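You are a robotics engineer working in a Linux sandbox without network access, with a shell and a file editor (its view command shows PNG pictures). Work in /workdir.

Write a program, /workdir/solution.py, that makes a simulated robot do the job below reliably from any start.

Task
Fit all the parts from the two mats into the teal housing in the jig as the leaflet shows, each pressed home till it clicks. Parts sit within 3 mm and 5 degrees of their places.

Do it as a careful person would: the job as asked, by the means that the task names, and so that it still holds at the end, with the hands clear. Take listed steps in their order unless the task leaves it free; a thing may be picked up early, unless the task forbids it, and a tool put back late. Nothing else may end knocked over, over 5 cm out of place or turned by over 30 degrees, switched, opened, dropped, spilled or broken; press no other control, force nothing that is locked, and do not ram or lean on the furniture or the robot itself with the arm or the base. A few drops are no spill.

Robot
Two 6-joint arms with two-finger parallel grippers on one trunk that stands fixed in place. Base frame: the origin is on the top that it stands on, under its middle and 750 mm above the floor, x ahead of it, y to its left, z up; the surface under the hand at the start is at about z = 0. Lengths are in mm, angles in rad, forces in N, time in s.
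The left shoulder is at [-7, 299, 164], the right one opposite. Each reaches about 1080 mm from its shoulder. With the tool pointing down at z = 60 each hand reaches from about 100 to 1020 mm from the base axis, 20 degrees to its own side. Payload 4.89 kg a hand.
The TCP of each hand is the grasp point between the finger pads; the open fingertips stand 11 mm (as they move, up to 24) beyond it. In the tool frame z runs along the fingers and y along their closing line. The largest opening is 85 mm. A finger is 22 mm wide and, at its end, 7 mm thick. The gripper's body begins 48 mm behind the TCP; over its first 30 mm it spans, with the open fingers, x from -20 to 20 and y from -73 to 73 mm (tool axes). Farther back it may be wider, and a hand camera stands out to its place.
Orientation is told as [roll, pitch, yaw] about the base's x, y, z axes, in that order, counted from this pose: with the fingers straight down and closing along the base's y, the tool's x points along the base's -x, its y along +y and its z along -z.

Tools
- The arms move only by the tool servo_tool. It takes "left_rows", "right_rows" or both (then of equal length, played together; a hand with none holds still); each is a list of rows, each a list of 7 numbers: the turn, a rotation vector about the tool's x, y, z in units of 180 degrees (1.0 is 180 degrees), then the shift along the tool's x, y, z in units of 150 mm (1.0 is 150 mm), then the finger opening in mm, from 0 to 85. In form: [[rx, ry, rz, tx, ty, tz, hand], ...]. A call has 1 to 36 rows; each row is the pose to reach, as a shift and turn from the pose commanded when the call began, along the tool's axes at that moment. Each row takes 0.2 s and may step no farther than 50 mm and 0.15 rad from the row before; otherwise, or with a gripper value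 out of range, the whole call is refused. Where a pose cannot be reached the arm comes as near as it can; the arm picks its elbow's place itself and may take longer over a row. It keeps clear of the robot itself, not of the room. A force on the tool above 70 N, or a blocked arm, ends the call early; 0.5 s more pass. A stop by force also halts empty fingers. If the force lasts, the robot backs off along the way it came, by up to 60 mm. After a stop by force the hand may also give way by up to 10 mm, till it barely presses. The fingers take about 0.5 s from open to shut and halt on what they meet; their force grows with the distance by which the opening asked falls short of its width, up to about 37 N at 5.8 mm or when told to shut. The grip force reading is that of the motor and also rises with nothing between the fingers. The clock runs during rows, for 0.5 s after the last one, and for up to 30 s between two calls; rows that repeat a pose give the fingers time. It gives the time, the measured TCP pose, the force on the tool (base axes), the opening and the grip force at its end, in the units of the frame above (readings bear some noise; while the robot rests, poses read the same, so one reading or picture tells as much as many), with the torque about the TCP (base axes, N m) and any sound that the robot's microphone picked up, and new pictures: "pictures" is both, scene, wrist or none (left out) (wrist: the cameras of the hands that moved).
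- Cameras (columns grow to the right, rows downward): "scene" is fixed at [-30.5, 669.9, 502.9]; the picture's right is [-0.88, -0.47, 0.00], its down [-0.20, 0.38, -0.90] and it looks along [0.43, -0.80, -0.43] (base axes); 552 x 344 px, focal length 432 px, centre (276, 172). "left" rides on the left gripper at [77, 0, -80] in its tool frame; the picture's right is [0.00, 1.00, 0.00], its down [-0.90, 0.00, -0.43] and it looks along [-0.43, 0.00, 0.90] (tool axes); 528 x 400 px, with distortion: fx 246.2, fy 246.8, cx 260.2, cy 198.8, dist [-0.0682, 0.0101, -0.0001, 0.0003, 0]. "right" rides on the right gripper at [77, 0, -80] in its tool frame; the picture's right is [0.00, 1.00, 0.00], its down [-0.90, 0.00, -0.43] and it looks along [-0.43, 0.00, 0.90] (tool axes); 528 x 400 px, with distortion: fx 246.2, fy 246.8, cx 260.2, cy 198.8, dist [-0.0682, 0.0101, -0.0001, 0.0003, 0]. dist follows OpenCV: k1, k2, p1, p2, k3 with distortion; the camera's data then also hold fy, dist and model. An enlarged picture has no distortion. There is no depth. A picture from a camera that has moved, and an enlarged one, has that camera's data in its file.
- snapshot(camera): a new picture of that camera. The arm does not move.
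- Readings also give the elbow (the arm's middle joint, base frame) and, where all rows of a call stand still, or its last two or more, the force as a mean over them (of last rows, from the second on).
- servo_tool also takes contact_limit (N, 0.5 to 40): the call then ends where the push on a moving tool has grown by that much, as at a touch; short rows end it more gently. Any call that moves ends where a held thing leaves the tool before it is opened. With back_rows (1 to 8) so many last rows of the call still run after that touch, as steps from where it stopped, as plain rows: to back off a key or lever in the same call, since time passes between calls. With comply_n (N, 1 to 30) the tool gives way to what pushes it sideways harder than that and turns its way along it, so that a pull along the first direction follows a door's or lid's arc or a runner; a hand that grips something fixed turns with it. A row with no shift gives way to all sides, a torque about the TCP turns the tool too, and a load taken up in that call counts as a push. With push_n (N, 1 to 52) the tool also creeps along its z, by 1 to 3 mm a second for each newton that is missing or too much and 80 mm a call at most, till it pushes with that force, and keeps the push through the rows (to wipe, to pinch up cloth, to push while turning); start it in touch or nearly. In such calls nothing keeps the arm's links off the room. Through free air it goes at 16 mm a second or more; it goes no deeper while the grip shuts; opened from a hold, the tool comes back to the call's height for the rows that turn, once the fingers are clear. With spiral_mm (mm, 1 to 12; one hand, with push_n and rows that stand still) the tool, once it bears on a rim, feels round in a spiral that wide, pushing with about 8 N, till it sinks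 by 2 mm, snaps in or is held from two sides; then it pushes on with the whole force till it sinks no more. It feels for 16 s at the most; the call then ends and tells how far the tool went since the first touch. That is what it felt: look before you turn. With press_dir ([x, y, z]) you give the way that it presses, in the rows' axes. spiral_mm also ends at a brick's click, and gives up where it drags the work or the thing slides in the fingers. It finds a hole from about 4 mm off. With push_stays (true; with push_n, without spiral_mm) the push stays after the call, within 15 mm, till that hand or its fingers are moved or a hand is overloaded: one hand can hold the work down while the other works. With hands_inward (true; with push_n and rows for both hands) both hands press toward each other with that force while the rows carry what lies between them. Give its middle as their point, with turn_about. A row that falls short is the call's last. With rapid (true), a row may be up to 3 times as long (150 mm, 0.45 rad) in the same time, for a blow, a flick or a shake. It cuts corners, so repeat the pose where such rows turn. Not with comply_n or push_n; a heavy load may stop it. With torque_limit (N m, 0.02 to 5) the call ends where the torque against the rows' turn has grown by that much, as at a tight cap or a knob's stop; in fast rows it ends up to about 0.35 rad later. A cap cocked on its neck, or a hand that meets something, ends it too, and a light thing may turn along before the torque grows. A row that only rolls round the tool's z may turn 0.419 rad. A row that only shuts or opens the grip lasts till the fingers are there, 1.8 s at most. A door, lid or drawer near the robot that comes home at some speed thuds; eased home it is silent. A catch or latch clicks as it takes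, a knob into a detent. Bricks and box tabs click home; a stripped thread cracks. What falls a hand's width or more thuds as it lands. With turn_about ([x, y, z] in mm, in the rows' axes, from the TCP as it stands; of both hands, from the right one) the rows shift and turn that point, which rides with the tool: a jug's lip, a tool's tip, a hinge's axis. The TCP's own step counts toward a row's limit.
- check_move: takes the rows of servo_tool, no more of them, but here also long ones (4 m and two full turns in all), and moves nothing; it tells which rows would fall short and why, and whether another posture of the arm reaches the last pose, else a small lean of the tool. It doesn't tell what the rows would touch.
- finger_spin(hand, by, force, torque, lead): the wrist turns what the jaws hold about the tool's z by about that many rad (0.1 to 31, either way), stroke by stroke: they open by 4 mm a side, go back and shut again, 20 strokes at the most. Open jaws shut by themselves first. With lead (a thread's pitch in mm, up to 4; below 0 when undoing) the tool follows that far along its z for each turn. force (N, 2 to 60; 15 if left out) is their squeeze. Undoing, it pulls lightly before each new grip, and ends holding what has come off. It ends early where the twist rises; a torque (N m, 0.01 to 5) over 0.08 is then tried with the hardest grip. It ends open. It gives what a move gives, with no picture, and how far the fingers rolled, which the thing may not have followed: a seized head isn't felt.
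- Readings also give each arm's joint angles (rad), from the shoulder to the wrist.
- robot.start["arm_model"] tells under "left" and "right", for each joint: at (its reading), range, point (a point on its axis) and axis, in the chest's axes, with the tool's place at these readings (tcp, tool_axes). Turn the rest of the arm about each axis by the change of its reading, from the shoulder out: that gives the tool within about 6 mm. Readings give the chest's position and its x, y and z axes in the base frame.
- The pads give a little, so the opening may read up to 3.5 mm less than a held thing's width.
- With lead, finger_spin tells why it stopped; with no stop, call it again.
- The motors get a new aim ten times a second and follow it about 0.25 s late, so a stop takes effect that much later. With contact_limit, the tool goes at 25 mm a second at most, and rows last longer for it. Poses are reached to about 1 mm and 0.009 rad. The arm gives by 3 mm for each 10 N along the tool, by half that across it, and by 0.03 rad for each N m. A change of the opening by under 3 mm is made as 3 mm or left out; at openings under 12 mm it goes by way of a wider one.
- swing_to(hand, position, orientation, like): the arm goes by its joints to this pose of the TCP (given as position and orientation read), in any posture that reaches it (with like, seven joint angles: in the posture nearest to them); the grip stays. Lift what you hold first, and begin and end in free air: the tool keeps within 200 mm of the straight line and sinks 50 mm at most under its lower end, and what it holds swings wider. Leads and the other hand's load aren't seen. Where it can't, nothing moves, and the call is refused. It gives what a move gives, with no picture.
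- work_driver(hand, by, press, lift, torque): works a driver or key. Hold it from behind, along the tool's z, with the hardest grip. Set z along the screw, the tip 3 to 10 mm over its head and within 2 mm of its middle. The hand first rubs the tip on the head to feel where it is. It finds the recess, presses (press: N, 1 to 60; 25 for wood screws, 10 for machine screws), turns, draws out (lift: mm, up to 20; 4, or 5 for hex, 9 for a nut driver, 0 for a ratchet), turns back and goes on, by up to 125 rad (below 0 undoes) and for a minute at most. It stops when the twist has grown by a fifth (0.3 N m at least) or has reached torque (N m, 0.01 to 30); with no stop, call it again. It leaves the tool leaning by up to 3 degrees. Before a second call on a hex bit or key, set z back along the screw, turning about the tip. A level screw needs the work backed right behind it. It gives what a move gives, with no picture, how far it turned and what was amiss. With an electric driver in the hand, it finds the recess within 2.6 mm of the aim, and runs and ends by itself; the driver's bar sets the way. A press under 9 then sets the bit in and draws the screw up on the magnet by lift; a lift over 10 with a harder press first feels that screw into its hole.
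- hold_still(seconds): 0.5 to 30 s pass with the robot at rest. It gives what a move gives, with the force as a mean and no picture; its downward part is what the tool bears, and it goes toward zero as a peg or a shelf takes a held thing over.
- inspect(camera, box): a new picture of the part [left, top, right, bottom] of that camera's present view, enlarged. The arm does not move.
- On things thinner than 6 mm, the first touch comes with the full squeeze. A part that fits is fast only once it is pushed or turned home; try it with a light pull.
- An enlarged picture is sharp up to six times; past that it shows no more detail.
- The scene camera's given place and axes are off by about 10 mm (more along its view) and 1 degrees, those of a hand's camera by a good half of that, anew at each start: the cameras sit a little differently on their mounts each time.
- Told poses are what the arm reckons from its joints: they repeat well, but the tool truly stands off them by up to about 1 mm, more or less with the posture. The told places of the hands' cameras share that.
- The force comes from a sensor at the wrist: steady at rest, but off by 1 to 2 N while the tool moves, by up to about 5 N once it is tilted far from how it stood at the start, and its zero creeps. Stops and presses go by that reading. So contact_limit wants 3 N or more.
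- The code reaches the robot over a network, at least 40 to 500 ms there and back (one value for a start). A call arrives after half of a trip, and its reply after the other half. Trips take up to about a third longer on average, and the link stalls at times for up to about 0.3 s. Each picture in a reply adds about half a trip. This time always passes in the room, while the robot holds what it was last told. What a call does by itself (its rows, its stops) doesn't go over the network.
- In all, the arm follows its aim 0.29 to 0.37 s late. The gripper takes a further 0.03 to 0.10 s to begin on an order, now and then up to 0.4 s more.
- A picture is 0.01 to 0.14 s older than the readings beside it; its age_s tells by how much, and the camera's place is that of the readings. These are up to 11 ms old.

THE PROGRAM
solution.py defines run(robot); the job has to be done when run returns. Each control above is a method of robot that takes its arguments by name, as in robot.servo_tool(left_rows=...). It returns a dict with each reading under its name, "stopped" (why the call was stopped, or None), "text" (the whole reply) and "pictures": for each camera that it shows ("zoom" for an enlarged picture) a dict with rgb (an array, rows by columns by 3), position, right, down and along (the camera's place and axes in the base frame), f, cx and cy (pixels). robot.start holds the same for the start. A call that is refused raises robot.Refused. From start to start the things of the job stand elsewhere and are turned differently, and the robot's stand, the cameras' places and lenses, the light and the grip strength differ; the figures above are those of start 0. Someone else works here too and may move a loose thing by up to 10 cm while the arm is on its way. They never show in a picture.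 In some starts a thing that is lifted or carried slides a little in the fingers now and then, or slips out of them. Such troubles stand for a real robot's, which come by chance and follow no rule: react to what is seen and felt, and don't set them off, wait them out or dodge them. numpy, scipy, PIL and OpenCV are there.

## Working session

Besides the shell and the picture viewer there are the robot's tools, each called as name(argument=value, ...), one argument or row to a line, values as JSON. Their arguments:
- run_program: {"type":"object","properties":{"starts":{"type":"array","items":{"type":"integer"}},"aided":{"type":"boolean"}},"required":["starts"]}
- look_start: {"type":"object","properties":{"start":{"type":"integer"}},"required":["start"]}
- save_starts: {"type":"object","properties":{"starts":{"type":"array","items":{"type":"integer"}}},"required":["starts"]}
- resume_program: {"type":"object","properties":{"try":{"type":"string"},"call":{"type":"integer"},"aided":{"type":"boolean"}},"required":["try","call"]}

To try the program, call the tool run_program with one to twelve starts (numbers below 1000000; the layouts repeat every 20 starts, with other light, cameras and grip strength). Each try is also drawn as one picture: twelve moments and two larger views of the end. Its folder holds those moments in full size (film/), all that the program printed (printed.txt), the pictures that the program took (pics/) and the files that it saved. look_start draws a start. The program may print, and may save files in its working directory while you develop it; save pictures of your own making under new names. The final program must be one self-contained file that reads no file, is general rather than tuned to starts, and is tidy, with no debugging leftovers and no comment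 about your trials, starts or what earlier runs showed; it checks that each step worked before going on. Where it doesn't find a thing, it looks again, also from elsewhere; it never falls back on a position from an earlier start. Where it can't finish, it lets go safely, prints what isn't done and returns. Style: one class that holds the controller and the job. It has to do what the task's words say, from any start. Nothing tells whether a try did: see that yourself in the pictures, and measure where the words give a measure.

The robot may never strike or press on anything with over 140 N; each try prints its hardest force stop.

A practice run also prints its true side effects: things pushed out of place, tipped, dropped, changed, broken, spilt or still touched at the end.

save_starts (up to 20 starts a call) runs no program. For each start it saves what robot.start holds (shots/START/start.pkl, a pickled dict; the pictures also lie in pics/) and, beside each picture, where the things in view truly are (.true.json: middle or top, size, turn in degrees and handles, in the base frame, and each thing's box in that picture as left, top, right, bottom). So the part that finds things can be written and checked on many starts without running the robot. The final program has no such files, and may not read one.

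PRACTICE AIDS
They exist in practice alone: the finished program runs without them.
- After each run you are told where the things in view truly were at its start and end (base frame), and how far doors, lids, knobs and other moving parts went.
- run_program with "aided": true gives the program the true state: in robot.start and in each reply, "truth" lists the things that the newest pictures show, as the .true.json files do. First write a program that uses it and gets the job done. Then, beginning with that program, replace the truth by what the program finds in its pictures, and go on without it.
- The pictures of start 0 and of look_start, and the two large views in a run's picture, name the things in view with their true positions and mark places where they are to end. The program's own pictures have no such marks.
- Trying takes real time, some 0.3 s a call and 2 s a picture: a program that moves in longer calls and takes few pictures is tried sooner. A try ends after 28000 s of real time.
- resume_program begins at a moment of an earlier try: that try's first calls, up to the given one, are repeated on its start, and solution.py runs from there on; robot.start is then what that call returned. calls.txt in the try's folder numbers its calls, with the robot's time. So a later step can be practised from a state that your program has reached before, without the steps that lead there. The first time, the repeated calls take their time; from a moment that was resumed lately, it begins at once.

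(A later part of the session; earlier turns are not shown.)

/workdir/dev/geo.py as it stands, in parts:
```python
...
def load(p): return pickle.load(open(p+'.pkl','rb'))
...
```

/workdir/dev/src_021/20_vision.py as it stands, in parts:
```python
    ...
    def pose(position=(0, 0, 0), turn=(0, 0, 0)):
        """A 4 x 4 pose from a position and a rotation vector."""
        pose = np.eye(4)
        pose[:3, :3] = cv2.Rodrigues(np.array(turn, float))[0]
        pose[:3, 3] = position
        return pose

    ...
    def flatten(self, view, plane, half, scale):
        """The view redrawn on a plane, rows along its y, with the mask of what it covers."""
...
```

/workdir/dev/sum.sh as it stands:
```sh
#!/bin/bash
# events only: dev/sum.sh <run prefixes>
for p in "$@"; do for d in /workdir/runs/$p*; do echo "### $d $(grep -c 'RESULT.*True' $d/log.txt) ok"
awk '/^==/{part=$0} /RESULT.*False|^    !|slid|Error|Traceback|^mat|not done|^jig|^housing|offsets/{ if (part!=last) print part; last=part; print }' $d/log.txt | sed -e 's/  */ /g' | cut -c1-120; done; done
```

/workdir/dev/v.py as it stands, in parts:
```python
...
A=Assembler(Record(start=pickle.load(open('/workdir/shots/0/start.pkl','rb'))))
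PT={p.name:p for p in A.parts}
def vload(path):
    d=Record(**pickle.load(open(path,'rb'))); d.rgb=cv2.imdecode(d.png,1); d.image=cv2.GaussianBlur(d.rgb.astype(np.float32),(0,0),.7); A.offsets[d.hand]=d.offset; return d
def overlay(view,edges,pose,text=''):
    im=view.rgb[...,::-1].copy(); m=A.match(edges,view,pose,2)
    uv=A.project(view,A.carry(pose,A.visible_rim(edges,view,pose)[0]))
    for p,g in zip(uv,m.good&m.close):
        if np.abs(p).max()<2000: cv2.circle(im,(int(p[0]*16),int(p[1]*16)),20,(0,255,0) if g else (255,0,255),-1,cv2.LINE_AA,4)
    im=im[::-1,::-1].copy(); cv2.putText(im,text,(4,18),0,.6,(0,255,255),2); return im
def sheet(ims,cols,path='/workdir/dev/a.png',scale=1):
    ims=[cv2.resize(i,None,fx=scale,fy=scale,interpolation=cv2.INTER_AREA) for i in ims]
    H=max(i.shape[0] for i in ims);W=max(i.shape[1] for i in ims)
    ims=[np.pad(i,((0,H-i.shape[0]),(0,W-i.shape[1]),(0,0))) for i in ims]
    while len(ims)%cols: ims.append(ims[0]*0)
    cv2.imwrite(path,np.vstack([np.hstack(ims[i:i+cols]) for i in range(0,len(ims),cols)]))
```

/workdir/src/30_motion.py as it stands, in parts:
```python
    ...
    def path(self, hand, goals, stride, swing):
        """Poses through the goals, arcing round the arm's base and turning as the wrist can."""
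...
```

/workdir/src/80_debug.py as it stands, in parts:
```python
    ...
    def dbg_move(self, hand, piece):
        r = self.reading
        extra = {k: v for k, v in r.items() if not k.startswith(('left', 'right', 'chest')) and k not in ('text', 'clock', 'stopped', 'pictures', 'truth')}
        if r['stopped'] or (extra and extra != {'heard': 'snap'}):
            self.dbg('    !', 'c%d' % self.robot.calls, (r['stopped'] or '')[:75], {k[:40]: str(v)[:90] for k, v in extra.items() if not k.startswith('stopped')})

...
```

run_program(
  starts=[4,5,6,7,8,15],
)

```text
start 4: the program ran to its end; ended at 1429 s after 773 calls; force stops 0; side effects: none; picture: runs/023_start4/film.png
truly, at the start (base frame, mm): main camera middle [395.0, 87.0, 15.0], turned -86.0 degrees; wide-angle camera middle [392.0, 141.0, 14.0], turned -86.0 degrees; earpiece speaker middle [389.0, 193.0, 14.0], turned -86.0 degrees; selfie camera middle [386.0, 241.0, 14.0], turned -86.0 degrees; headphone socket middle [308.0, 238.0, 14.0], turned -86.0 degrees; mainboard middle [402.0, -221.0, 13.0], turned -91.0 degrees; battery pack middle [307.0, 91.0, 14.0], turned -86.0 degrees; side key module middle [315.0, -251.0, 13.0], turned -91.0 degrees; aerial module middle [314.0, -299.0, 13.0], turned -91.0 degrees; buzzer motor middle [208.0, 131.0, 13.0], turned -86.0 degrees; loudspeaker middle [211.0, 76.0, 14.0], turned -86.0 degrees; charging board middle [212.0, -216.0, 14.0], turned -91.0 degrees; card reader middle [400.0, -289.0, 12.0], turned -91.0 degrees; shield can middle [399.0, -343.0, 12.0], turned -91.0 degrees; charging coil middle [311.0, 176.0, 12.0], turned -86.0 degrees; link board middle [307.0, -203.0, 12.0], turned -91.0 degrees
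truly, at the end (base frame, mm): main camera middle [375.0, -46.0, 15.0], turned -89.0 degrees; wide-angle camera middle [354.0, -46.0, 15.0], turned -90.0 degrees; earpiece speaker middle [380.0, -69.0, 14.0], turned -90.0 degrees; selfie camera middle [380.0, -87.0, 14.0], turned -89.0 degrees; mainboard middle [354.0, -81.0, 13.0], turned -90.0 degrees; battery pack middle [301.0, -62.0, 14.0], turned -90.0 degrees; side key module middle [319.0, -98.0, 13.0], turned -90.0 degrees; aerial module middle [281.0, -98.0, 13.0], turned -89.0 degrees; buzzer motor middle [255.0, -45.0, 14.0], turned -90.0 degrees; loudspeaker middle [239.0, -48.0, 14.0], turned -90.0 degrees; charging board middle [245.0, -85.0, 14.0], turned -90.0 degrees; card reader middle [354.0, -69.0, 17.0], turned -85.0 degrees; shield can middle [354.0, -86.0, 17.0], turned -92.0 degrees; charging coil middle [303.0, -62.0, 18.0], turned -89.0 degrees; link board middle [301.0, -98.0, 17.0], turned -90.0 degrees; short cover plate middle [378.0, -80.0, 18.0], turned -91.0 degrees
All parts clicked home.

start 5: the program ran to its end; ended at 1737 s after 873 calls; force stops 0; side effects: none; picture: runs/023_start5/film.png
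truly, at the start (base frame, mm): mainboard middle [420.0, -237.0, 13.0], turned -85.0 degrees; battery pack middle [270.0, 107.0, 14.0], turned -61.0 degrees; side key module middle [338.0, -277.0, 13.0], turned -85.0 degrees; aerial module middle [342.0, -325.0, 13.0], turned -85.0 degrees; loudspeaker middle [190.0, 52.0, 14.0], turned -61.0 degrees; charging board middle [231.0, -254.0, 14.0], turned -85.0 degrees; card reader middle [427.0, -305.0, 12.0], turned -85.0 degrees; shield can middle [431.0, -359.0, 12.0], turned -85.0 degrees; charging coil middle [237.0, 185.0, 12.0], turned -61.0 degrees; link board middle [323.0, -230.0, 12.0], turned -85.0 degrees; short cover plate middle [244.0, -335.0, 12.0], turned -85.0 degrees; long cover plate middle [125.0, 169.0, 12.0], turned -61.0 degrees; leaflet middle [614.0, -70.0, 133.0], turned -90.0 degrees; scuffed housing middle [473.0, -70.0, 5.0], turned 3.0 degrees; parts mat middle [335.0, -309.0, 6.0], turned -85.0 degrees; parts mat middle [328.0, -680.0, 6.0], turned -90.0 degrees
truly, at the end (base frame, mm): mainboard middle [354.0, -81.0, 13.0], turned -90.0 degrees; battery pack middle [301.0, -62.0, 14.0], turned -90.0 degrees; aerial module middle [281.0, -97.0, 13.0], turned -89.0 degrees; buzzer motor middle [255.0, -45.0, 14.0], turned -90.0 degrees; loudspeaker middle [239.0, -47.0, 14.0], turned -90.0 degrees; charging board middle [245.0, -84.0, 14.0], turned -91.0 degrees; charging coil middle [303.0, -62.0, 18.0], turned -90.0 degrees; link board middle [301.0, -97.0, 17.0], turned -90.0 degrees; short cover plate middle [378.0, -80.0, 18.0], turned -90.0 degrees; long cover plate middle [239.0, -70.0, 18.0], turned -90.0 degrees
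All parts clicked home.

start 6: the program ran to its end; ended at 1101 s after 797 calls; force stops 0; side effects: none; picture: runs/023_start6/film.png
truly, at the start (base frame, mm): main camera middle [422.0, 193.0, 15.0], turned -95.0 degrees; wide-angle camera middle [427.0, 246.0, 14.0], turned -95.0 degrees; earpiece speaker middle [431.0, 298.0, 14.0], turned -95.0 degrees; selfie camera middle [434.0, 346.0, 14.0], turned -95.0 degrees; headphone socket middle [357.0, 354.0, 14.0], turned -95.0 degrees; mainboard middle [359.0, -129.0, 13.0], turned -106.0 degrees; battery pack middle [335.0, 209.0, 14.0], turned -95.0 degrees; side key module middle [267.0, -136.0, 13.0], turned -106.0 degrees; aerial module middle [254.0, -182.0, 13.0], turned -106.0 degrees; buzzer motor middle [243.0, 263.0, 13.0], turned -95.0 degrees; loudspeaker middle [239.0, 207.0, 14.0], turned -95.0 degrees; charging board middle [176.0, -76.0, 14.0], turned -106.0 degrees; charging coil middle [352.0, 292.0, 12.0], turned -95.0 degrees; link board middle [271.0, -87.0, 12.0], turned -106.0 degrees; long cover plate middle [249.0, 341.0, 12.0], turned -95.0 degrees; leaflet middle [614.0, 30.0, 133.0], turned -90.0 degrees
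truly, at the end (base frame, mm): main camera middle [375.0, 54.0, 15.0], turned -91.0 degrees; wide-angle camera middle [354.0, 54.0, 15.0], turned -90.0 degrees; earpiece speaker middle [380.0, 31.0, 14.0], turned -90.0 degrees; selfie camera middle [380.0, 14.0, 14.0], turned -90.0 degrees; headphone socket middle [378.0, 1.0, 14.0], turned -92.0 degrees; mainboard middle [354.0, 19.0, 13.0], turned -90.0 degrees; battery pack middle [301.0, 38.0, 14.0], turned -90.0 degrees; aerial module middle [281.0, 3.0, 13.0], turned -91.0 degrees; buzzer motor middle [255.0, 55.0, 14.0], turned -90.0 degrees; loudspeaker middle [239.0, 53.0, 14.0], turned -90.0 degrees; charging board middle [245.0, 16.0, 14.0], turned -90.0 degrees; charging coil middle [303.0, 38.0, 18.0], turned -90.0 degrees; link board middle [301.0, 3.0, 17.0], turned -90.0 degrees; long cover plate middle [239.0, 30.0, 18.0], turned -90.0 degrees
All parts clicked home.

start 7: the program ran to its end; ended at 1118 s after 794 calls; force stops 0; side effects: none; picture: runs/023_start7/film.png
truly, at the start (base frame, mm): main camera middle [397.0, 161.0, 15.0], turned -93.0 degrees; wide-angle camera middle [401.0, 215.0, 14.0], turned -93.0 degrees; earpiece speaker middle [404.0, 267.0, 14.0], turned -93.0 degrees; selfie camera middle [407.0, 315.0, 14.0], turned -93.0 degrees; headphone socket middle [329.0, 322.0, 14.0], turned -93.0 degrees; mainboard middle [347.0, -153.0, 13.0], turned -99.0 degrees; battery pack middle [310.0, 177.0, 14.0], turned -93.0 degrees; side key module middle [257.0, -172.0, 13.0], turned -99.0 degrees; aerial module middle [250.0, -219.0, 13.0], turned -99.0 degrees; buzzer motor middle [217.0, 228.0, 13.0], turned -93.0 degrees; loudspeaker middle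 [214.0, 173.0, 14.0], turned -93.0 degrees; charging board middle [159.0, -125.0, 14.0], turned -99.0 degrees; card reader middle [337.0, -220.0, 12.0], turned -99.0 degrees; shield can middle [329.0, -274.0, 12.0], turned -99.0 degrees; charging coil middle [325.0, 260.0, 12.0], turned -93.0 degrees; link board middle [254.0, -123.0, 12.0], turned -99.0 degrees
truly, at the end (base frame, mm): main camera middle [375.0, 54.0, 15.0], turned -90.0 degrees; wide-angle camera middle [354.0, 54.0, 15.0], turned -90.0 degrees; earpiece speaker middle [380.0, 31.0, 14.0], turned -90.0 degrees; selfie camera middle [380.0, 13.0, 14.0], turned -92.0 degrees; mainboard middle [354.0, 19.0, 13.0], turned -91.0 degrees; battery pack middle [301.0, 38.0, 14.0], turned -90.0 degrees; aerial module middle [281.0, 2.0, 13.0], turned -91.0 degrees; buzzer motor middle [255.0, 55.0, 14.0], turned -89.0 degrees; loudspeaker middle [239.0, 52.0, 14.0], turned -91.0 degrees; charging board middle [245.0, 15.0, 14.0], turned -89.0 degrees; card reader middle [355.0, 31.0, 17.0], turned -89.0 degrees; shield can middle [354.0, 14.0, 17.0], turned -90.0 degrees; charging coil middle [303.0, 38.0, 18.0], turned -90.0 degrees; link board middle [301.0, 2.0, 17.0], turned -89.0 degrees; short cover plate middle [378.0, 20.0, 18.0], turned -91.0 degrees; long cover plate middle [239.0, 30.0, 18.0], turned -90.0 degrees
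All parts clicked home.

start 8: the program ran to its end; ended at 1252 s after 881 calls; force stops 0; side effects: none; picture: runs/023_start8/film.png
truly, at the start (base frame, mm): main camera middle [375.0, 175.0, 15.0], turned -96.0 degrees; wide-angle camera middle [381.0, 229.0, 14.0], turned -96.0 degrees; earpiece speaker middle [387.0, 280.0, 14.0], turned -96.0 degrees; selfie camera middle [392.0, 328.0, 14.0], turned -96.0 degrees; headphone socket middle [315.0, 339.0, 14.0], turned -96.0 degrees; mainboard middle [453.0, -142.0, 13.0], turned -87.0 degrees; battery pack middle [289.0, 195.0, 14.0], turned -96.0 degrees; side key module middle [369.0, -179.0, 13.0], turned -87.0 degrees; aerial module middle [372.0, -227.0, 13.0], turned -87.0 degrees; buzzer motor middle [198.0, 251.0, 13.0], turned -96.0 degrees; loudspeaker middle [192.0, 196.0, 14.0], turned -96.0 degrees; charging board middle [263.0, -153.0, 14.0], turned -87.0 degrees; card reader middle [457.0, -210.0, 12.0], turned -87.0 degrees; shield can middle [460.0, -264.0, 12.0], turned -87.0 degrees; charging coil middle [308.0, 277.0, 12.0], turned -96.0 degrees; link board middle [356.0, -132.0, 12.0], turned -87.0 degrees
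truly, at the end (base frame, mm): main camera middle [375.0, 54.0, 15.0], turned -91.0 degrees; battery pack middle [300.0, 38.0, 14.0], turned -90.0 degrees; aerial module middle [280.0, 2.0, 13.0], turned -89.0 degrees; buzzer motor middle [255.0, 55.0, 14.0], turned -90.0 degrees; loudspeaker middle [239.0, 52.0, 14.0], turned -89.0 degrees; charging board middle [245.0, 15.0, 14.0], turned -91.0 degrees; charging coil middle [302.0, 38.0, 18.0], turned -90.0 degrees; link board middle [300.0, 2.0, 17.0], turned -90.0 degrees; short cover plate middle [377.0, 20.0, 18.0], turned -91.0 degrees; long cover plate middle [238.0, 30.0, 18.0], turned -89.0 degrees
All parts clicked home.

start 15: the program ran to its end; ended at 3560 s after 2433 calls; force stops 4, the hardest at 77 N; side effects: none; picture: runs/023_start15/film.png
truly, at the start (base frame, mm): main camera middle [294.0, 672.0, 15.0], turned -104.0 degrees; wide-angle camera middle [308.0, 724.0, 14.0], turned -104.0 degrees; earpiece speaker middle [321.0, 774.0, 14.0], turned -104.0 degrees; selfie camera middle [333.0, 821.0, 14.0], turned -104.0 degrees; headphone socket middle [258.0, 842.0, 14.0], turned -104.0 degrees; mainboard middle [342.0, 360.0, 13.0], turned -81.0 degrees; battery pack middle [211.0, 703.0, 14.0], turned -104.0 degrees; side key module middle [261.0, 315.0, 13.0], turned -81.0 degrees; aerial module middle [269.0, 268.0, 13.0], turned -81.0 degrees; buzzer motor middle [130.0, 772.0, 13.0], turned -104.0 degrees; loudspeaker middle [116.0, 718.0, 14.0], turned -104.0 degrees; card reader middle [352.0, 292.0, 12.0], turned -81.0 degrees; shield can middle [360.0, 239.0, 12.0], turned -81.0 degrees; charging coil middle [242.0, 782.0, 12.0], turned -104.0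 degrees; link board middle [244.0, 361.0, 12.0], turned -81.0 degrees; short cover plate middle [172.0, 251.0, 12.0], turned -81.0 degrees
truly, at the end (base frame, mm): main camera middle [375.0, 554.0, 15.0], turned -90.0 degrees; wide-angle camera middle [354.0, 554.0, 15.0], turned -90.0 degrees; earpiece speaker middle [380.0, 531.0, 14.0], turned -89.0 degrees; selfie camera middle [380.0, 514.0, 14.0], turned -92.0 degrees; headphone socket middle [378.0, 501.0, 14.0], turned -90.0 degrees; mainboard middle [354.0, 519.0, 13.0], turned -90.0 degrees; battery pack middle [301.0, 538.0, 14.0], turned -90.0 degrees; aerial module middle [281.0, 503.0, 14.0], turned -91.0 degrees; buzzer motor middle [255.0, 555.0, 14.0], turned -92.0 degrees; loudspeaker middle [239.0, 553.0, 14.0], turned -92.0 degrees; card reader middle [354.0, 531.0, 17.0], turned -90.0 degrees; charging coil middle [303.0, 538.0, 18.0], turned -91.0 degrees; link board middle [301.0, 503.0, 17.0], turned -89.0 degrees; short cover plate middle [378.0, 520.0, 18.0], turned -90.0 degrees; long cover plate middle [239.0, 530.0, 18.0], turned -90.0 degrees
Not fitted: charging board, aerial
```

```bash
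cd /workdir; dev/sum.sh 023_start4 023_start5 023_start6 023_start7 023_start8; grep -h '^==' runs/023_start5/log.txt | tr '\n' ';'
```

```text
### /workdir/runs/023_start4 18 ok
jig 0.72 [308. -76.25 11.5 ] 0.00
housing 1.00 [306.76 -76.43 11.33] -0.00
 offsets [5.81 2.32 0.49] [ 2.88 1.87 -2.2 0.4 ] [308.31 -70.3 11.1 ] [-1.03 0.08 2.81] 0.42 0.19
 ! c34 stopped in row 15 (right hand): the force on the tool changed by as much as {}
 offsets [ 5.82 2.65 -0.16] [ 3.02 1.85 -2.14 0.19] [308.32 -70.29 11.85] [-1.03 0.1 2.75] 0.42 0.29
 offsets [-4.96 2.22 12.77] [ 0.33 -4.59 1.59 0.02] [308.88 -69.66 12.89] [ 0.37 0.71 -0.35] 0.22 0.19
 ! c63 stopped in row 18 (left hand): the force on the tool changed by as much as {}
 offsets [-4.97 1.81 13.6 ] [ 0.18 -4.58 1.57 0.26] [308.88 -69.66 11.95] [ 0.31 0.71 -0.33] 0.22 0.38
mat [299.81 156.87 3. ]
mat [ 308.87 -286.6 3. ]
== aerial 727.10 c405
 ! c426 stopped in row 5 (right hand): the force on the tool changed by as much as {}
== card reader 959.80 c528
 slid [-0.17 0.2 0. ] deg[ 0.2 0.3 -0.1] [-0.9 -1.1 2.7] 
== charging coil 1106.20 c607
 slid [ 0.27 0.66 -0.1 ] deg[-0. 0.2 -0.4] [1. 1.8 4.1] 
### /workdir/runs/023_start5 18 ok
jig 0.70 [312. -77.85 11.5 ] 0.00
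housing 1.00 [311.46 -72.27 0.78] -0.00
 offsets [ 0.43 -0.86 -11.04] [ 1. 7.36 -5.46 1.55] [308.74 -70.19 11.35] [-1.35 0.86 6.42] 0.59 0.18
 ! c34 stopped in row 15 (right hand): the force on the tool changed by as much as {}
 offsets [ 0.43 -0.56 -11.46] [ 1.36 7.38 -5.51 0.74] [308.75 -70.18 11.95] [-1.34 0.92 6.48] 0.59 0.20
 offsets [ 3.54 -4.04 -3.14] [ 2.19 -11.01 -2.75 0.76] [308.9 -69.87 11.41] [-2.62 0.04 3.82] 0.67 0.28
 ! c63 stopped in row 17 (left hand): the force on the tool changed by as much as {}
 offsets [ 3.54 -4.01 -3.21] [ 2.23 -11.02 -2.74 0.79] [308.89 -69.87 11.49] [-2.6 0.03 3.81] 0.67 0.30
mat [238.51 163.4 3. ]
mat [ 337. -315.8 3. ]
### /workdir/runs/023_start6 18 ok
jig 0.68 [306. 34.5 11.5] 0.00
housing 1.00 [306.34 33.29 17.87] -0.01
 offsets [-3.12 1.2 6.29] [ 1.44 -2.65 -5.34 0.61] [308.31 29.72 11.53] [0.48 1.47 4.71] 0.64 0.26
 ! c34 stopped in row 15 (left hand): the force on the tool changed by as much as {}
 offsets [-3.12 1.23 6.25] [ 1.47 -2.66 -5.3 0.6 ] [308.32 29.73 11.58] [0.48 1.48 4.67] 0.64 0.27
 offsets [-2.22 -1.02 -4.99] [-9.98 -1.85 4.64 5.5 ] [307.54 29.45 10.37] [-0.09 2.09 8.51] 0.44 0.27
 ! c64 stopped in row 12 (right hand): the force on the tool changed by as much as {}
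 offsets [-2.22 -0.45 -5.94] [-9.62 -1.86 4.64 4.36] [307.55 29.44 11.58] [-0.23 2.09 8.51] 0.44 0.50
mat [337.45 275.13 3. ]
mat [ 250.66 -169.32 3. ]
== headphone socket 415.30 c315
 slid [ 0.01 0.54 -0.1 ] deg[ 0.1 0.1 -0. ] [0.3 0.2 3.1] 
### /workdir/runs/023_start7 18 ok
jig 0.63 [310. 32.55 11.5 ] 0.00
housing 1.00 [306.84 30.82 24.51] -0.00
 offsets [-0.57 0.05 13.26] [4.81 0.09 1.8 0.4 ] [307.42 30.06 11.37] [ 1.29 -0.15 -1.61] 0.23 0.29
 ! c34 stopped in row 15 (left hand): the force on the tool changed by as much as {}
 offsets [-0.57 -0.04 13.41] [4.68 0.09 1.78 0.5 ] [307.41 30.06 11.19] [ 1.28 -0.18 -1.6 ] 0.23 0.29
 offsets [ 3.32 -1.34 -4.87] [-3.98 -4.82 -1.56 0.37] [307.57 30.47 11.31] [ 0.79 -1.01 1.34] 0.28 0.21
 ! c64 stopped in row 14 (right hand): the force on the tool changed by as much as {}
 offsets [ 3.32 -1.01 -5.53] [-3.81 -4.82 -1.57 0.15] [307.57 30.49 12.06] [ 0.7 -1.01 1.34] 0.29 0.27
mat [310.7 242.73 3. ]
mat [ 246.47 -206.75 3. ]
### /workdir/runs/023_start8 18 ok
jig 0.72 [306. 29.45 11.5 ] 0.00
housing 1.00 [306.67 33.41 2.52] -0.01
 offsets [-4.5 1.31 -9.25] [-4.97 6.84 -6.32 0.34] [307.52 30.59 12.11] [ 0.31 -1.04 7.23] 0.22 0.37
 ! c33 stopped in row 18 (left hand): the force on the tool changed by as much as {}
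 offsets [-4.5 1.24 -9.13] [-5.11 6.85 -6.37 0.43] [307.51 30.59 11.96] [ 0.3 -1.07 7.28] 0.22 0.37
 offsets [ 0. 0.28 -1.69] [-16.52 -3.92 10.12 0.56] [308.57 30.22 10.94] [-0.69 1.26 7.74] 0.24 0.25
 ! c63 stopped in row 15 (right hand): the force on the tool changed by as much as {}
 offsets [-0. 0.44 -1.97] [-16.37 -3.9 10.07 0.36] [308.57 30.23 11.28] [-0.76 1.27 7.79] 0.24 0.25
mat [293.59 261.32 3. ]
mat [ 363.71 -214.83 3. ]
== main camera 290.50 c207
 slid [-0.25 -0.05 -0.2 ] deg[ 0.1 -0.1 0. ] [-0.4 0.9 0.3] 
== selfie camera 420.80 c306
 slid [-0.43 -0.13 0.02] deg[-0. 0.1 -0.1] [-0.4 1.3 2.9] 
== headphone socket 516.90 c370
 slid [-0.03 -0.17 0.41] deg[-0. -0.1 0. ] [ 1. -0.8 3.3] 
== battery 954.70 c666
 ! c688 stopped in row 5 (left hand): the force on the tool changed by as much as w {}
 slid [ 0.23 -0.47 0.3 ] deg[-0.1 0.1 0.3] [-0.9 0.9 0.8] 
== link board 1075.80 c754
 slid [-0.42 -0.17 0. ] deg[-0.1 -0.1 0.3] [ 1.3 -0.7 3. ] 
== charging board 162.60 c89;== mainboard 251.60 c129;== wide-angle camera 337.70 c171;== main camera 427.50 c215;== earpiece 490.30 c252;== selfie camera 553.40 c288;== headphone socket 673.60 c338;== buzzer 759.70 c379;== loudspeaker 911.20 c442;== aerial 964.80 c475;== side key 1065.70 c522;== shield can 1136.60 c561;== card reader 1202.00 c599;== battery 1267.70 c636;== charging coil 1347.50 c676;== link board 1410.80 c712;== short cover 1490.00 c753;== long cover 1577.20 c794;
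```

```bash
cd /workdir; sed -e 's/  */ /g' -e 's/\[ /[/g' runs/023_start15/log.txt | cut -c1-150 | sed -n '1,/== mainboard/p' | head -90
```

```text
jig 0.71 [306. 525.7 11.5] 0.00
housing 1.00 [306.07 527.97 8.28] 0.00
 cal left 0 1.00 [309.44 528.92 8.6 ]
 cal left 0 0.95 [309.2 530.78 8.32]
 cal left 1 1.00 [307.5 532.13 8.35]
 cal left 1 1.00 [306.8 531.67 8.39]
 cal left 0 1.00 [309.11 530.4 8.4 ]
 cal left -1 1.00 [307.45 528.91 8.19]
 cal left -1 1.00 [307.57 528.73 8.06]
 offsets [0.34 1.14 -3.34] [-1.92 8.71 1.58 0.53] [307.38 530.44 11.84] [-0.59 1.64 -0.23] 0.26 0.28
 ! c35 stopped in row 16 (left hand): the force on the tool changed by as much as {}
 touch [299.5 538.7 35.5] deg[-0.1 -179.9 -0.4] 11.85 1.60
 offsets [0.34 1.15 -3.35] [-1.91 8.71 1.58 0.51] [307.38 530.44 11.85] [-0.6 1.64 -0.23] 0.26 0.28
 cal right 0 0.94 [308.23 537.09 2.96]
 cal right 1 0.98 [305.28 532.65 1.7 ]
 cal right 1 0.97 [305.15 534.39 0.84]
mat [224.4 768.16 3. ]
mat [260.33 277.79 3. ]
== charging board 145.90 c94
 peaks 0.66(152,331) 0.35(148,835) 0.33(228,582) 0.32(344,362)
 peaks 0.32(242,514) 0.31(249,513) 0.29(226,478)
 look #27 c111 0.29 [244.27 514.58 26.03] deg[-9.3 0.2 0.1]
 look #28 c114 0.28 [242.81 514.23 22.95] deg[0.1 -13.7 0. ]
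 look #29 c117 0.33 [229.41 486.61 14.59] deg[-8.6 9. -90. ]
 peaks 0.34(148,834) 0.33(228,582) 0.31(196,707)
 look #34 c126 0.29 [148.98 835.3 9.92] deg[-0.5 -3.3 -14.4]
 look #35 c129 0.27 [224.56 576.98 8.16] deg[-22.8 19.7 92.1]
 look #36 c132 0.26 [191.51 707.89 19.18] deg[-4.3 1.4 169.8]
 peaks 0.66(152,331) 0.34(338,364) 0.33(344,362)
 peaks 0.41(243,555) 0.38(243,549) 0.36(249,550)
 look #45 c155 0.46 [244.01 556.65 10.48] deg[1.3 5. 91.7]
 look #46 c158 0.34 [246.01 549.54 11.85] deg[-9.1 14.2 -88.3]
 look #47 c161 0.45 [245.69 549.82 9.35] deg[-8. 11.7 -89. ]
 peaks 0.36(247,550) 0.35(243,554) 0.33(230,556)
 look #52 c170 0.46 [245.81 550.1 8.67] deg[-7.1 10.8 -89.1]
 look #53 c173 0.42 [243.93 556.42 10.95] deg[1.1 0.7 91.6]
 look #54 c176 0.40 [230.63 555.12 25.43] deg[6.9 -4.3 -0.5]
 peaks 0.41(547,572) 0.41(547,680) 0.41(244,550)
 ! c184 stopped in row 10 (left hand): the force on the tool passed its limit at 74 {'stops so far': '1, the hardest at 74 N'}
 ! c186 stopped in row 3 (left hand): the force on the tool passed its limit at 77 {'stops so far': '2, the hardest at 77 N'}
 ! c188 {'stops so far': '2, the hardest at 77 N'}
 look #59 c189 0.36 [245.77 549.82 11.06] deg[-7.5 14. -88.1]
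 ! c191 {'stops so far': '2, the hardest at 77 N'}
 peaks 0.33(242,514) 0.31(249,513) 0.29(227,478)
 ! c197 {'stops so far': '2, the hardest at 77 N'}
 look #64 c198 0.22 [242.19 514.94 23.69] deg[-0.4 0.5 -175.3]
 ! c200 {'stops so far': '2, the hardest at 77 N'}
 look #65 c201 0.25 [245.71 513.96 26.01] deg[2.8 0.9 2.4]
 ! c203 {'stops so far': '2, the hardest at 77 N'}
 look #66 c204 0.27 [229.56 486.48 14.25] deg[-10.2 8.5 -90.1]
 ! c206 {'stops so far': '2, the hardest at 77 N'}
 peaks 0.38(346,361) 0.37(341,362) 0.36(343,356)
 ! c212 {'stops so far': '2, the hardest at 77 N'}
 look #71 c213 0.37 [340.77 362.54 4.14] deg[-1.3 -1.9 8.9]
 ! c215 {'stops so far': '2, the hardest at 77 N'}
 look #72 c216 0.39 [341.13 361.88 5.45] deg[9.1 2.8 10.2]
 ! c218 {'stops so far': '2, the hardest at 77 N'}
 look #73 c219 0.31 [344.28 364.11 7.9 ] deg[0.6 -10.1 -171.1]
 ! c221 {'stops so far': '2, the hardest at 77 N'}
 peaks 0.30(240,777) 0.29(148,836) 0.29(208,1128)
 ! c227 {'stops so far': '2, the hardest at 77 N'}
 look #78 c228 0.35 [239.89 777.72 21.85] deg[3.5 -3.8 -104.1]
 ! c230 {'stops so far': '2, the hardest at 77 N'}
 look #79 c231 0.30 [149.1 835.06 9.89] deg[-0.5 -3.6 -14.4]
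 ! c233 {'stops so far': '2, the hardest at 77 N'}
 look #80 c234 0.23 [199.15 1134.54 4.45] deg[1.4 -2. -89.8]
 ! c236 {'stops so far': '2, the hardest at 77 N'}
 peaks 0.34(239,783) 0.34(245,775) 0.33(250,790)
 ! c242 {'stops so far': '2, the hardest at 77 N'}
 look #85 c243 0.31 [239.12 783.79 18.55] deg[6.4 1. 160.9]
 ! c245 {'stops so far': '2, the hardest at 77 N'}
 look #86 c246 0.39 [239.91 777.49 22.8 ] deg[9.2 -6.3 -103.1]
 ! c248 {'stops so far': '2, the hardest at 77 N'}
 look #87 c249 0.28 [244.71 783.32 22.61] deg[-0.2 -2.5 92.1]
 ! c251 {'stops so far': '2, the hardest at 77 N'}
 peaks 0.31(3,15) 0.31(9,15) 0.30(14,16)
 ! c281 {'stops so far': '2, the hardest at 77 N'}
 peaks 0.30(270,260) 0.29(368,-6) 0.29(342,-6)
 ! c287 {'stops so far': '2, the hardest at 77 N'}
 look #96 c288 0.13 [270.26 260.65 2.16] deg[-0.6 0.2 93.6]
 ! c290 {'stops so far': '2, the hardest at 77 N'}
 look #97 c291 0.35 [369.53 -8.42 5.16] deg[-12.6 0.4 -0.1]
 ! c293 {'stops so far': '2, the hardest at 77 N'}
 look #98 c294 0.32 [342.49 -8.57 4.52] deg[-10.8 -0.1 -0.5]
RESULT charging board False
== mainboard 373.30 c294
```

```bash
cd /workdir; sed -i "s/if not k.startswith(('left', 'right', 'chest')) and k not in ('text'/if not k.startswith(('left', 'right', 'chest')) and k not in ('stops so far', 'text'/" src/80_debug.py; sed -e 's/  */ /g' -e 's/\[ /[/g' runs/023_start15/log.txt | grep -v "^ ! c[0-9]* {'stops" | cut -c1-140 > /tmp/l15.txt; grep -e '^==' -e grasp -e slid /tmp/l15.txt | cut -c1-90 | tr '\n' ';' | cut -c1-3000; echo; sed -n '/== aerial/,/== side/p' /tmp/l15.txt | head -70
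```

```text
== charging board 145.90 c94;== mainboard 373.30 c294; grasp [0. 0. 19.8] deg[0. 0. 90.] 26.00;== wide-angle camera 445.80 c331; grasp [0. 0. 20.25] deg[0. 0. 90.] 14.00;== main camera 513.00 c366; grasp [0. 0. 20.15] deg[0. 0. 90.] 18.00;== earpiece 583.00 c401; grasp [0. 0. 20.22] deg[0. 0. 90.] 10.00;== selfie camera 648.50 c436; grasp [-6. 0. 20.26] deg[0. 0. 0.] 11.00;== headphone socket 718.00 c476; grasp [0. 0. 20.22] deg[0. 0. 90.] 15.00;== buzzer 780.50 c511; grasp [-0. -2.34 20.84] deg[-6.7 6.7 89.8] 10.00; slid [-0.36 0.22 0.2 ] deg[0.1 0. 1.5] [1. -0.3 4.2] ; slid [-0.17 0.56 0.1 ] deg[-0.1 0.2 5.9] [0.5 -1.3 4.4] ; slid [0.15 0.48 -0. ] deg[0. -0. 3.6] [1. 0.6 1.4] ; slid [0.55 -0.21 0.4 ] deg[-0. -0.1 2. ] [0. -0.5 4.1] ; slid [0.5 -0.04 -0.1 ] deg[-0. 0.3 5.5] [-0.1 0.4 3.9] ; slid [0.65 -0.21 0. ] deg[-0. 0. 3.1] [0.8 0.4 0.4] ; slid [0.44 -0.04 0.5 ] deg[0. 0. 2.5] [0.3 0.7 1.6] ; slid [0.63 -0.46 0. ] deg[-0. -0. 2.2] [1. 0.2 0.7] ; grasp [0. 5.04 20.44] deg[-20.2 20.2 88.3] 10.00; slid [-1.02 -0.44 -0. ] deg[-0.2 -0.1 -0.6] [0.3 2. 3.5] ; slid [-0.26 -0.34 -0.1 ] deg[-0.5 0.2 0.3] [1.1 1.1 2.9] ; slid [1.33 -0.02 0.3 ] deg[-0.1 0.3 4.9] [-0.5 0.3 4.7] ; slid [-0.29 0.21 -0.2 ] deg[0.3 0.2 -1.8] [-0.2 0.8 2.5] ; slid [-0.27 0.19 -0. ] deg[-0.1 0. -0.2] [-0.6 0.9 1.1] ; slid [-0.21 0.33 0. ] deg[0. 0. -0.8] [-1.4 0.7 3.6] ; slid [-0.57 0.46 0.1 ] deg[-0. 0. 0.5] [-1.8 0.7 4.6] ; slid [1.01 0.22 0. ] deg[0.1 0.1 3.4] [-0.6 0.9 2.4] ;== loudspeaker 1585.30 c1045; grasp [-0. -2.35 20.83] deg[-6.7 6.7 89.8] 16.00;== aerial 1701.10 c1135; grasp [-2.33 0. 20.91] deg[0. 8.6 0. ] 12.50; slid [-0.37 2.02 0.3 ] deg[0. -0.1 -4.4] [-0.5 0.9 0. ] ; slid [-0.57 1.74 0.75] deg[0.1 -0.1 -3.4] [-0.1 1.1 1.2] ; slid [-0.23 1.8 -0.09] deg[0. 0. -3.9] [-1.1 0.4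 0.4] ; slid [0.04 -0.34 0.2 ] deg[-0.1 0.1 -0.2] [-0.8 0.1 0.3] ; slid [0.61 1.11 0.18] deg[-0.1 0. -4.2] [-0.3 1.2 1.3] ; slid [0.88 1.39 0.96] deg[0.2 0.1 -2.9] [-1. 1. 0.7] ; slid [0.17 1.81 0.08] deg[0.1 -0. -4.5] [-0.6 1. 1.1] ; slid [0.09 1.6 -0.1 ] deg[0. -0. -4.] [-0.4 1.2 1. ] ; grasp [0. 1.09 20.01] deg[-13.5 13.5 89.3] 33.00; slid [-0.44 1.47 0. ] deg[0. -0. -3.9] [-0.9 1.5 1.4] ; slid [0.47 0.8 1.21] deg[0.1 -0.1 -3.7] [0. 1.4 0.4] ; slid [-0.7 1.71 1.68] deg[-0.1 0.1 -3.7] [-0.3 0.5 1.2] ; slid [-0.32 1.32 1.79] deg[0. -0. -2.9] [-0.6 0.7 0.4] ; slid [-0.22 1.91 0.72] deg[0.1 -0. -3.2] [-0.7 1.3 0.9] ; slid [-0.01 1.92 0.94] deg[-0.1 0. -2.6] [-0.3 0.8 1.3] ; slid [-0.23 1.69 -0.01] deg[0. -0. -3.1] [-0.6 0.5 0.9] ; slid [-0.02 1.42 -0. ] deg[0. -0.1 -3.2] [-0.2 1.9 1.3] ; grasp [0. 1.09 20.01] deg[-13.5 13.5 89.3] 33.00; slid [-0.66 1.83 1. ] deg[-0. -0.1 -3. ] [-0.4 1.6 0.6] ; slid [-0.46 1.33 1.44] deg[0.1 -0. -3. ] [-0.5 1.3 1.2] ; slid [-0.52 1.55 0.01] deg[-0.1 -0.1 -2.9] [-1.5 1.5 0.5] ; slid [-0.64 1.25 0.59] deg[0. -0. -3.] [-0.1 1.1 2.2] ; slid [-0.17 1.84 0.74] deg[0. 0.1 -3.6] [-0.7 1.8 1.3] ; slid [0.38 0.28 0.5 ] deg[0. -0.1 -0.1] [-0.4 1.4 0.6] ; slid [0.13 0.41 1.

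== aerial 1701.10 c1135
 peaks 0.74(267,268) 0.70(267,267) 0.68(267,267) 0.67(267,267)
 look #163 c1142 1.00 [268.21 268. 14.29] deg[0.4 -0. 8.8]
 again #164 c1175 0.96 [268.14 268.19 14.46] deg[0.5 0.5 8.8]
 support 11.42 -0.07 0.74
 grasp [-2.33 0. 20.91] deg[0. 8.6 0. ] 12.50
 settle 0 [0.03 -0.24 0.22]
 short by 0.22 0.40
 grip 12.40 11.20 [0.2, 1.0, 0.4]
 inhand #165 c1182 0.80 [-0.05 -0.44 2.08] deg[27.7 0.8 0.1]
 lower 10.88 None
 settle 3 [0.24 0.06 -0.03]
 release [0.21 0.03 10.87] deg[0.1 -0.2 -0.2] [0.2, 1.4, 0.8]
 look #166 c1191 1.00 [280.27 504.59 17.47] deg[1.6 2. 4.9]
 lies [0.36 1.92 2.56] deg[1.6 2. 4.8] miss 3.45
 poke [0. 0. 23.6] 0.00 0
 slid [-0.37 2.02 0.3 ] deg[0. -0.1 -4.4] [-0.5 0.9 0. ] 
 look #167 c1200 1.00 [280.2 504.62 17.55] deg[0.9 1.8 4. ]
 lies [0.29 1.95 2.64] deg[0.9 1.7 3.9] miss 3.17
 poke [0. 0. 23.6] 0.00 0
 slid [-0.57 1.74 0.75] deg[0.1 -0.1 -3.4] [-0.1 1.1 1.2] 
 look #168 c1209 1.00 [280.12 504.41 17.74] deg[1.8 2. 4. ]
 lies [0.21 1.73 2.83] deg[1.9 1.9 3.9] miss 2.95
 poke [0. 0. 23.6] 0.00 0
 slid [-0.23 1.8 -0.09] deg[0. 0. -3.9] [-1.1 0.4 0.4] 
 look #169 c1218 1.00 [280.2 504.61 17.68] deg[1.2 2. 4. ]
 lies [0.29 1.94 2.77] deg[1.2 1.9 3.9] miss 3.17
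 poke [0. 0. 23.6] 0.00 0
 slid [0.04 -0.34 0.2 ] deg[-0.1 0.1 -0.2] [-0.8 0.1 0.3] 
 look #170 c1227 1.00 [279.13 504.19 17.56] deg[1.3 2.3 4.5]
 lies [-0.77 1.52 2.65] deg[1.3 2.2 4.4] miss 3.08
 poke [0. 0. 23.6] 0.00 0
 slid [0.61 1.11 0.18] deg[-0.1 0. -4.2] [-0.3 1.2 1.3] 
 look #171 c1236 1.00 [279.21 504.28 17.47] deg[2. 2.1 4.5]
 lies [-0.69 1.61 2.55] deg[2.1 2. 4.4] miss 3.13
 poke [0. 0. 23.6] 0.00 0
 slid [0.88 1.39 0.96] deg[0.2 0.1 -2.9] [-1. 1. 0.7] 
 look #172 c1245 1.00 [279.29 504.22 17.61] deg[0.6 1.9 4.5]
 lies [-0.62 1.55 2.7 ] deg[0.6 1.8 4.5] miss 3.04
 poke [-7.35 0. 24.98] 0.15 0
 settle 0 [0.17 -0.2 -0.2 ]
 press 2.7:3 2.6:6 2.5:10 2.3:16 2.3:20 2.2:25 1.9:28 c1258
 look #173 c1262 1.00 [279.69 504.12 17.45] deg[1.8 1.9 4.5]
 lies [-0.22 1.45 2.54] deg[1.8 1.8 4.5] miss 2.84
 poke [0. 0. 23.6] 0.00 0
 slid [0.17 1.81 0.08] deg[0.1 -0. -4.5] [-0.6 1. 1.1] 
 poke [-7.35 0. 24.98] 0.15 0
 settle 0 [0.11 0.2 0.18]
 press 2.9:0 2.7:6 2.6:9 2.4:16 2.2:18 2.1:25 2.1:28 c1281
 look #174 c1285 1.00 [279.69 504.24 17.59] deg[1.2 1.9 4.5]
 lies [-0.21 1.57 2.67] deg[1.2 1.8 4.5] miss 2.96
 poke [0. 0. 23.6] 0.00 0
 slid [0.09 1.6 -0.1 ] deg[0. -0. -4.] [-0.4 1.2 1. ] 
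 poke [-7.35 0. 24.98] 0.15 0
 settle 0 [-0.26 0.16 0.19]
 press 2.6:2 2.4:6 2.3:10 2.1:16 2.1:20 2.2:26 2.2:29 c1304
 peaks 0.69(279,503) 0.53(286,504) 0.52(273,503)
 look #179 c1314 1.00 [280.21 504.37 17.68] deg[1.2 1.9 4.5]
 again #180 c1325 0.82 [280.07 503.69 19.53] deg[-0.5 1.9 4.5]
 support 14.66 -3.31 0.85
 grasp [0. 1.09 20.01] deg[-13.5 13.5 89.3] 33.00
 ! c1327 stopped in row 5 (left hand): the force on the tool changed by as much as w {'stops so far': '2, the hardest at 77 N'}
 short by 3.73 0.20
 peaks 0.70(280,504) 0.53(286,504) 0.51(273,503)
 look #185 c1337 1.00 [280.21 504.08 17.66] deg[1.1 1.9 4.5]
 look #186 c1340 1.00 [280.24 504.14 17.6 ] deg[1.3 2. 4.5]
 lies [0.34 1.47 2.69] deg[1.3 1.9 4.4] miss 2.87
 poke [0. 0. 23.6] 0.00 0
 slid [-0.44 1.47 0. ] deg[0. -0. -3.9] [-0.9 1.5 1.4] 
 look #187 c1349 1.00 [280.04 504.22 17.62] deg[0.9 1.9 4.5]
```

```bash
cd /workdir; python3 - <<'EOF'
import json,glob
seen={}
for f in glob.glob('shots/*/pics/*.true.json'):
    for t in json.load(open(f))['things']:
        if t['name'] in ('leaflet','parts mat','scuffed housing') or 'jig' in t['name']: seen.setdefault((t['name'],str(t.get('size'))),(f,t))
for k,v in seen.items(): print(v)
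EOF
for d in runs/023_start[4-8]; do grep -h peaks $d/log.txt | awk '{print substr($2,1,4)}' | tr '\n' ' '; echo; done; sed -n '184,187p' runs/023_start15/calls.txt | cut -c1-200
```

```text
('shots/5/pics/000_scene.true.json', {'name': 'leaflet', 'centre': [614.0, -70.0, 133.0], 'size': [420.0, 193.0, 265.0], 'yaw': -90.0, 'tilt': 0, 'foot_top_z': [0.0, 265.0], 'box': [164, 40, 298, 151]})
('shots/5/pics/000_scene.true.json', {'name': 'scuffed housing', 'centre': [473.0, -70.0, 5.0], 'size': [78.0, 164.0, 10.0], 'yaw': 3.0, 'tilt': 0, 'foot_top_z': [0.0, 10.0], 'box': [230, 128, 275, 160]})
('shots/5/pics/000_scene.true.json', {'name': 'parts mat', 'centre': [335.0, -309.0, 6.0], 'size': [216.0, 256.0, 11.0], 'yaw': -85.0, 'tilt': 0, 'foot_top_z': [0.0, 11.0], 'box': [284, 118, 362, 194]})
('shots/5/pics/000_scene.true.json', {'name': 'parts mat', 'centre': [328.0, -680.0, 6.0], 'size': [180.0, 200.0, 11.0], 'yaw': -90.0, 'tilt': 0, 'foot_top_z': [0.0, 11.0]})
0.64 0.57 0.75 0.81 0.78 0.66 0.86 0.73 0.83 0.71 0.76 0.76 0.75 0.75 0.78 0.80 0.91 0.86 
0.61 0.55 0.72 0.71 0.72 0.65 0.81 0.56 0.56 0.84 0.68 0.73 0.73 0.73 0.76 0.76 0.81 0.91 0.53 0.66 0.85 
0.63 0.55 0.72 0.76 0.73 0.65 0.82 0.77 0.83 0.70 0.75 0.76 0.74 0.72 0.76 0.79 0.91 0.82 
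0.65 0.60 0.79 0.83 0.81 0.71 0.88 0.60 0.85 0.73 0.77 0.77 0.76 0.77 0.81 0.81 0.89 0.88 
0.65 0.58 0.79 0.83 0.81 0.70 0.89 0.81 0.84 0.71 0.74 0.73 0.73 0.78 0.80 0.80 0.91 0.86 
184 252.1 s servo_tool
185 252.5 s check_move
186 253.9 s servo_tool
187 254.4 s check_move
```

```bash
cd /workdir; sed -e 's/  */ /g' -e 's/\[ /[/g' runs/023_start5/log.txt | cut -c1-140 > /tmp/l.txt; sed -n '/== buzzer/,/grasp/p;/== long cover/,/grasp/p' /tmp/l.txt; python3 - <<'EOF'
import json,glob
for f in glob.glob('/workdir/shots/5/pics/*.true.json')[:1]:
    print([(t['name'],t['centre']) for t in json.load(open(f))['things'] if t['name'][:4] in ('buzz','long')])
EOF
ls runs/023_start5/scan*
```

```text
== buzzer 759.70 c379
 peaks 0.56(325,187) 0.56(208,239) 0.55(247,-345) 0.55(164,100)
 look #63 c386 0.37 [328.05 189. 3.78] deg[-0.5 -0.3 -61.1]
 look #64 c392 0.19 [209.59 239.96 4.6 ] deg[-0.1 0.1 -53.4]
 look #65 c399 0.33 [247.37 -344.37 7.19] deg[-13.9 -0.4 -174.3]
 peaks 0.56(164,101) 0.51(194,52) 0.47(173,105)
 look #70 c408 0.91 [164.48 100.72 15.03] deg[0. -2. 29.]
 again #71 c411 0.91 [164.18 100.58 15.32] deg[-0.8 0.2 29. ]
 support 10.83 0.15 0.50
 grasp [0. 0. 20.22] deg[-0. -0. -90.] 10.00
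== long cover 1577.20 c794
 peaks 0.53(466,2) 0.52(460,2) 0.51(244,-327) 0.49(419,-228)
 look #120 c797 0.41 [469.18 2.94 11.23] deg[-12.5 2.4 95.8]
 look #121 c800 0.46 [468.67 3.27 10.35] deg[-12.4 1.3 95. ]
 look #122 c803 0.14 [247.42 -331.42 1.06] deg[-0. -0.1 11.8]
 peaks 0.66(359,-47) 0.65(351,-61) 0.64(377,-73)
 look #127 c816 0.42 [359.04 -46.27 16.43] deg[2.4 -13.5 87.7]
 look #128 c819 0.33 [351.36 -60.39 14.34] deg[2.1 -9.9 -175.8]
 look #129 c822 0.30 [377.47 -71.02 23.7 ] deg[9.9 5.3 4.9]
 peaks 0.85(126,169) 0.46(241,-21) 0.45(138,149)
 look #134 c835 1.00 [126.13 168.87 12.58] deg[-0.4 1.1 29. ]
 again #135 c838 1.00 [126.08 168.77 12.49] deg[-0.1 0.5 29.1]
 support 11.09 -0.11 0.54
 grasp [0. 0. 14.17] deg[0. 0. 0.] 62.00
[('long cover plate', [125.0, 169.0, 12.0])]
runs/023_start5/scan021.pkl
runs/023_start5/scan026.pkl
runs/023_start5/scan069.pkl
runs/023_start5/scan126.pkl
runs/023_start5/scan133.pkl
```

```bash
cd /workdir; cat > /tmp/t.py <<'EOF'
exec(open('/workdir/dev/v.py').read())
ims=[]
for run,f,pt in (('023_start5','scan021',(164.3,100.6)),('023_start7','scan021',(217,228)),('023_start7','scan022',(217,228)),('023_start6','scan022',(243,263)),('023_start6','scan021',(243,263))):
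    if not os.path.exists(f'/workdir/runs/{run}/{f}.pkl'): continue
    v=pickle.load(open(f'/workdir/runs/{run}/{f}.pkl','rb')); v.image=v.image.astype(np.float32); A.offsets[v.hand]=v.offset
    im,_=A.flatten(v,A.pose((*pt,15.6)),160,10); ims.append(im.astype(np.uint8)[...,::-1])
    if len(ims)==1:
        im,_=A.flatten(v,A.pose(v.point),160,.8); ims.append(im.astype(np.uint8)[...,::-1])
v=vload('/workdir/runs/023_start5/v070.pkl'); ims.append(cv2.resize(overlay(v,PT[v.part].edges,v.pose),(424,321)))
sheet(ims,5)
EOF
python3 /tmp/t.py
```

```text
(no output)
```

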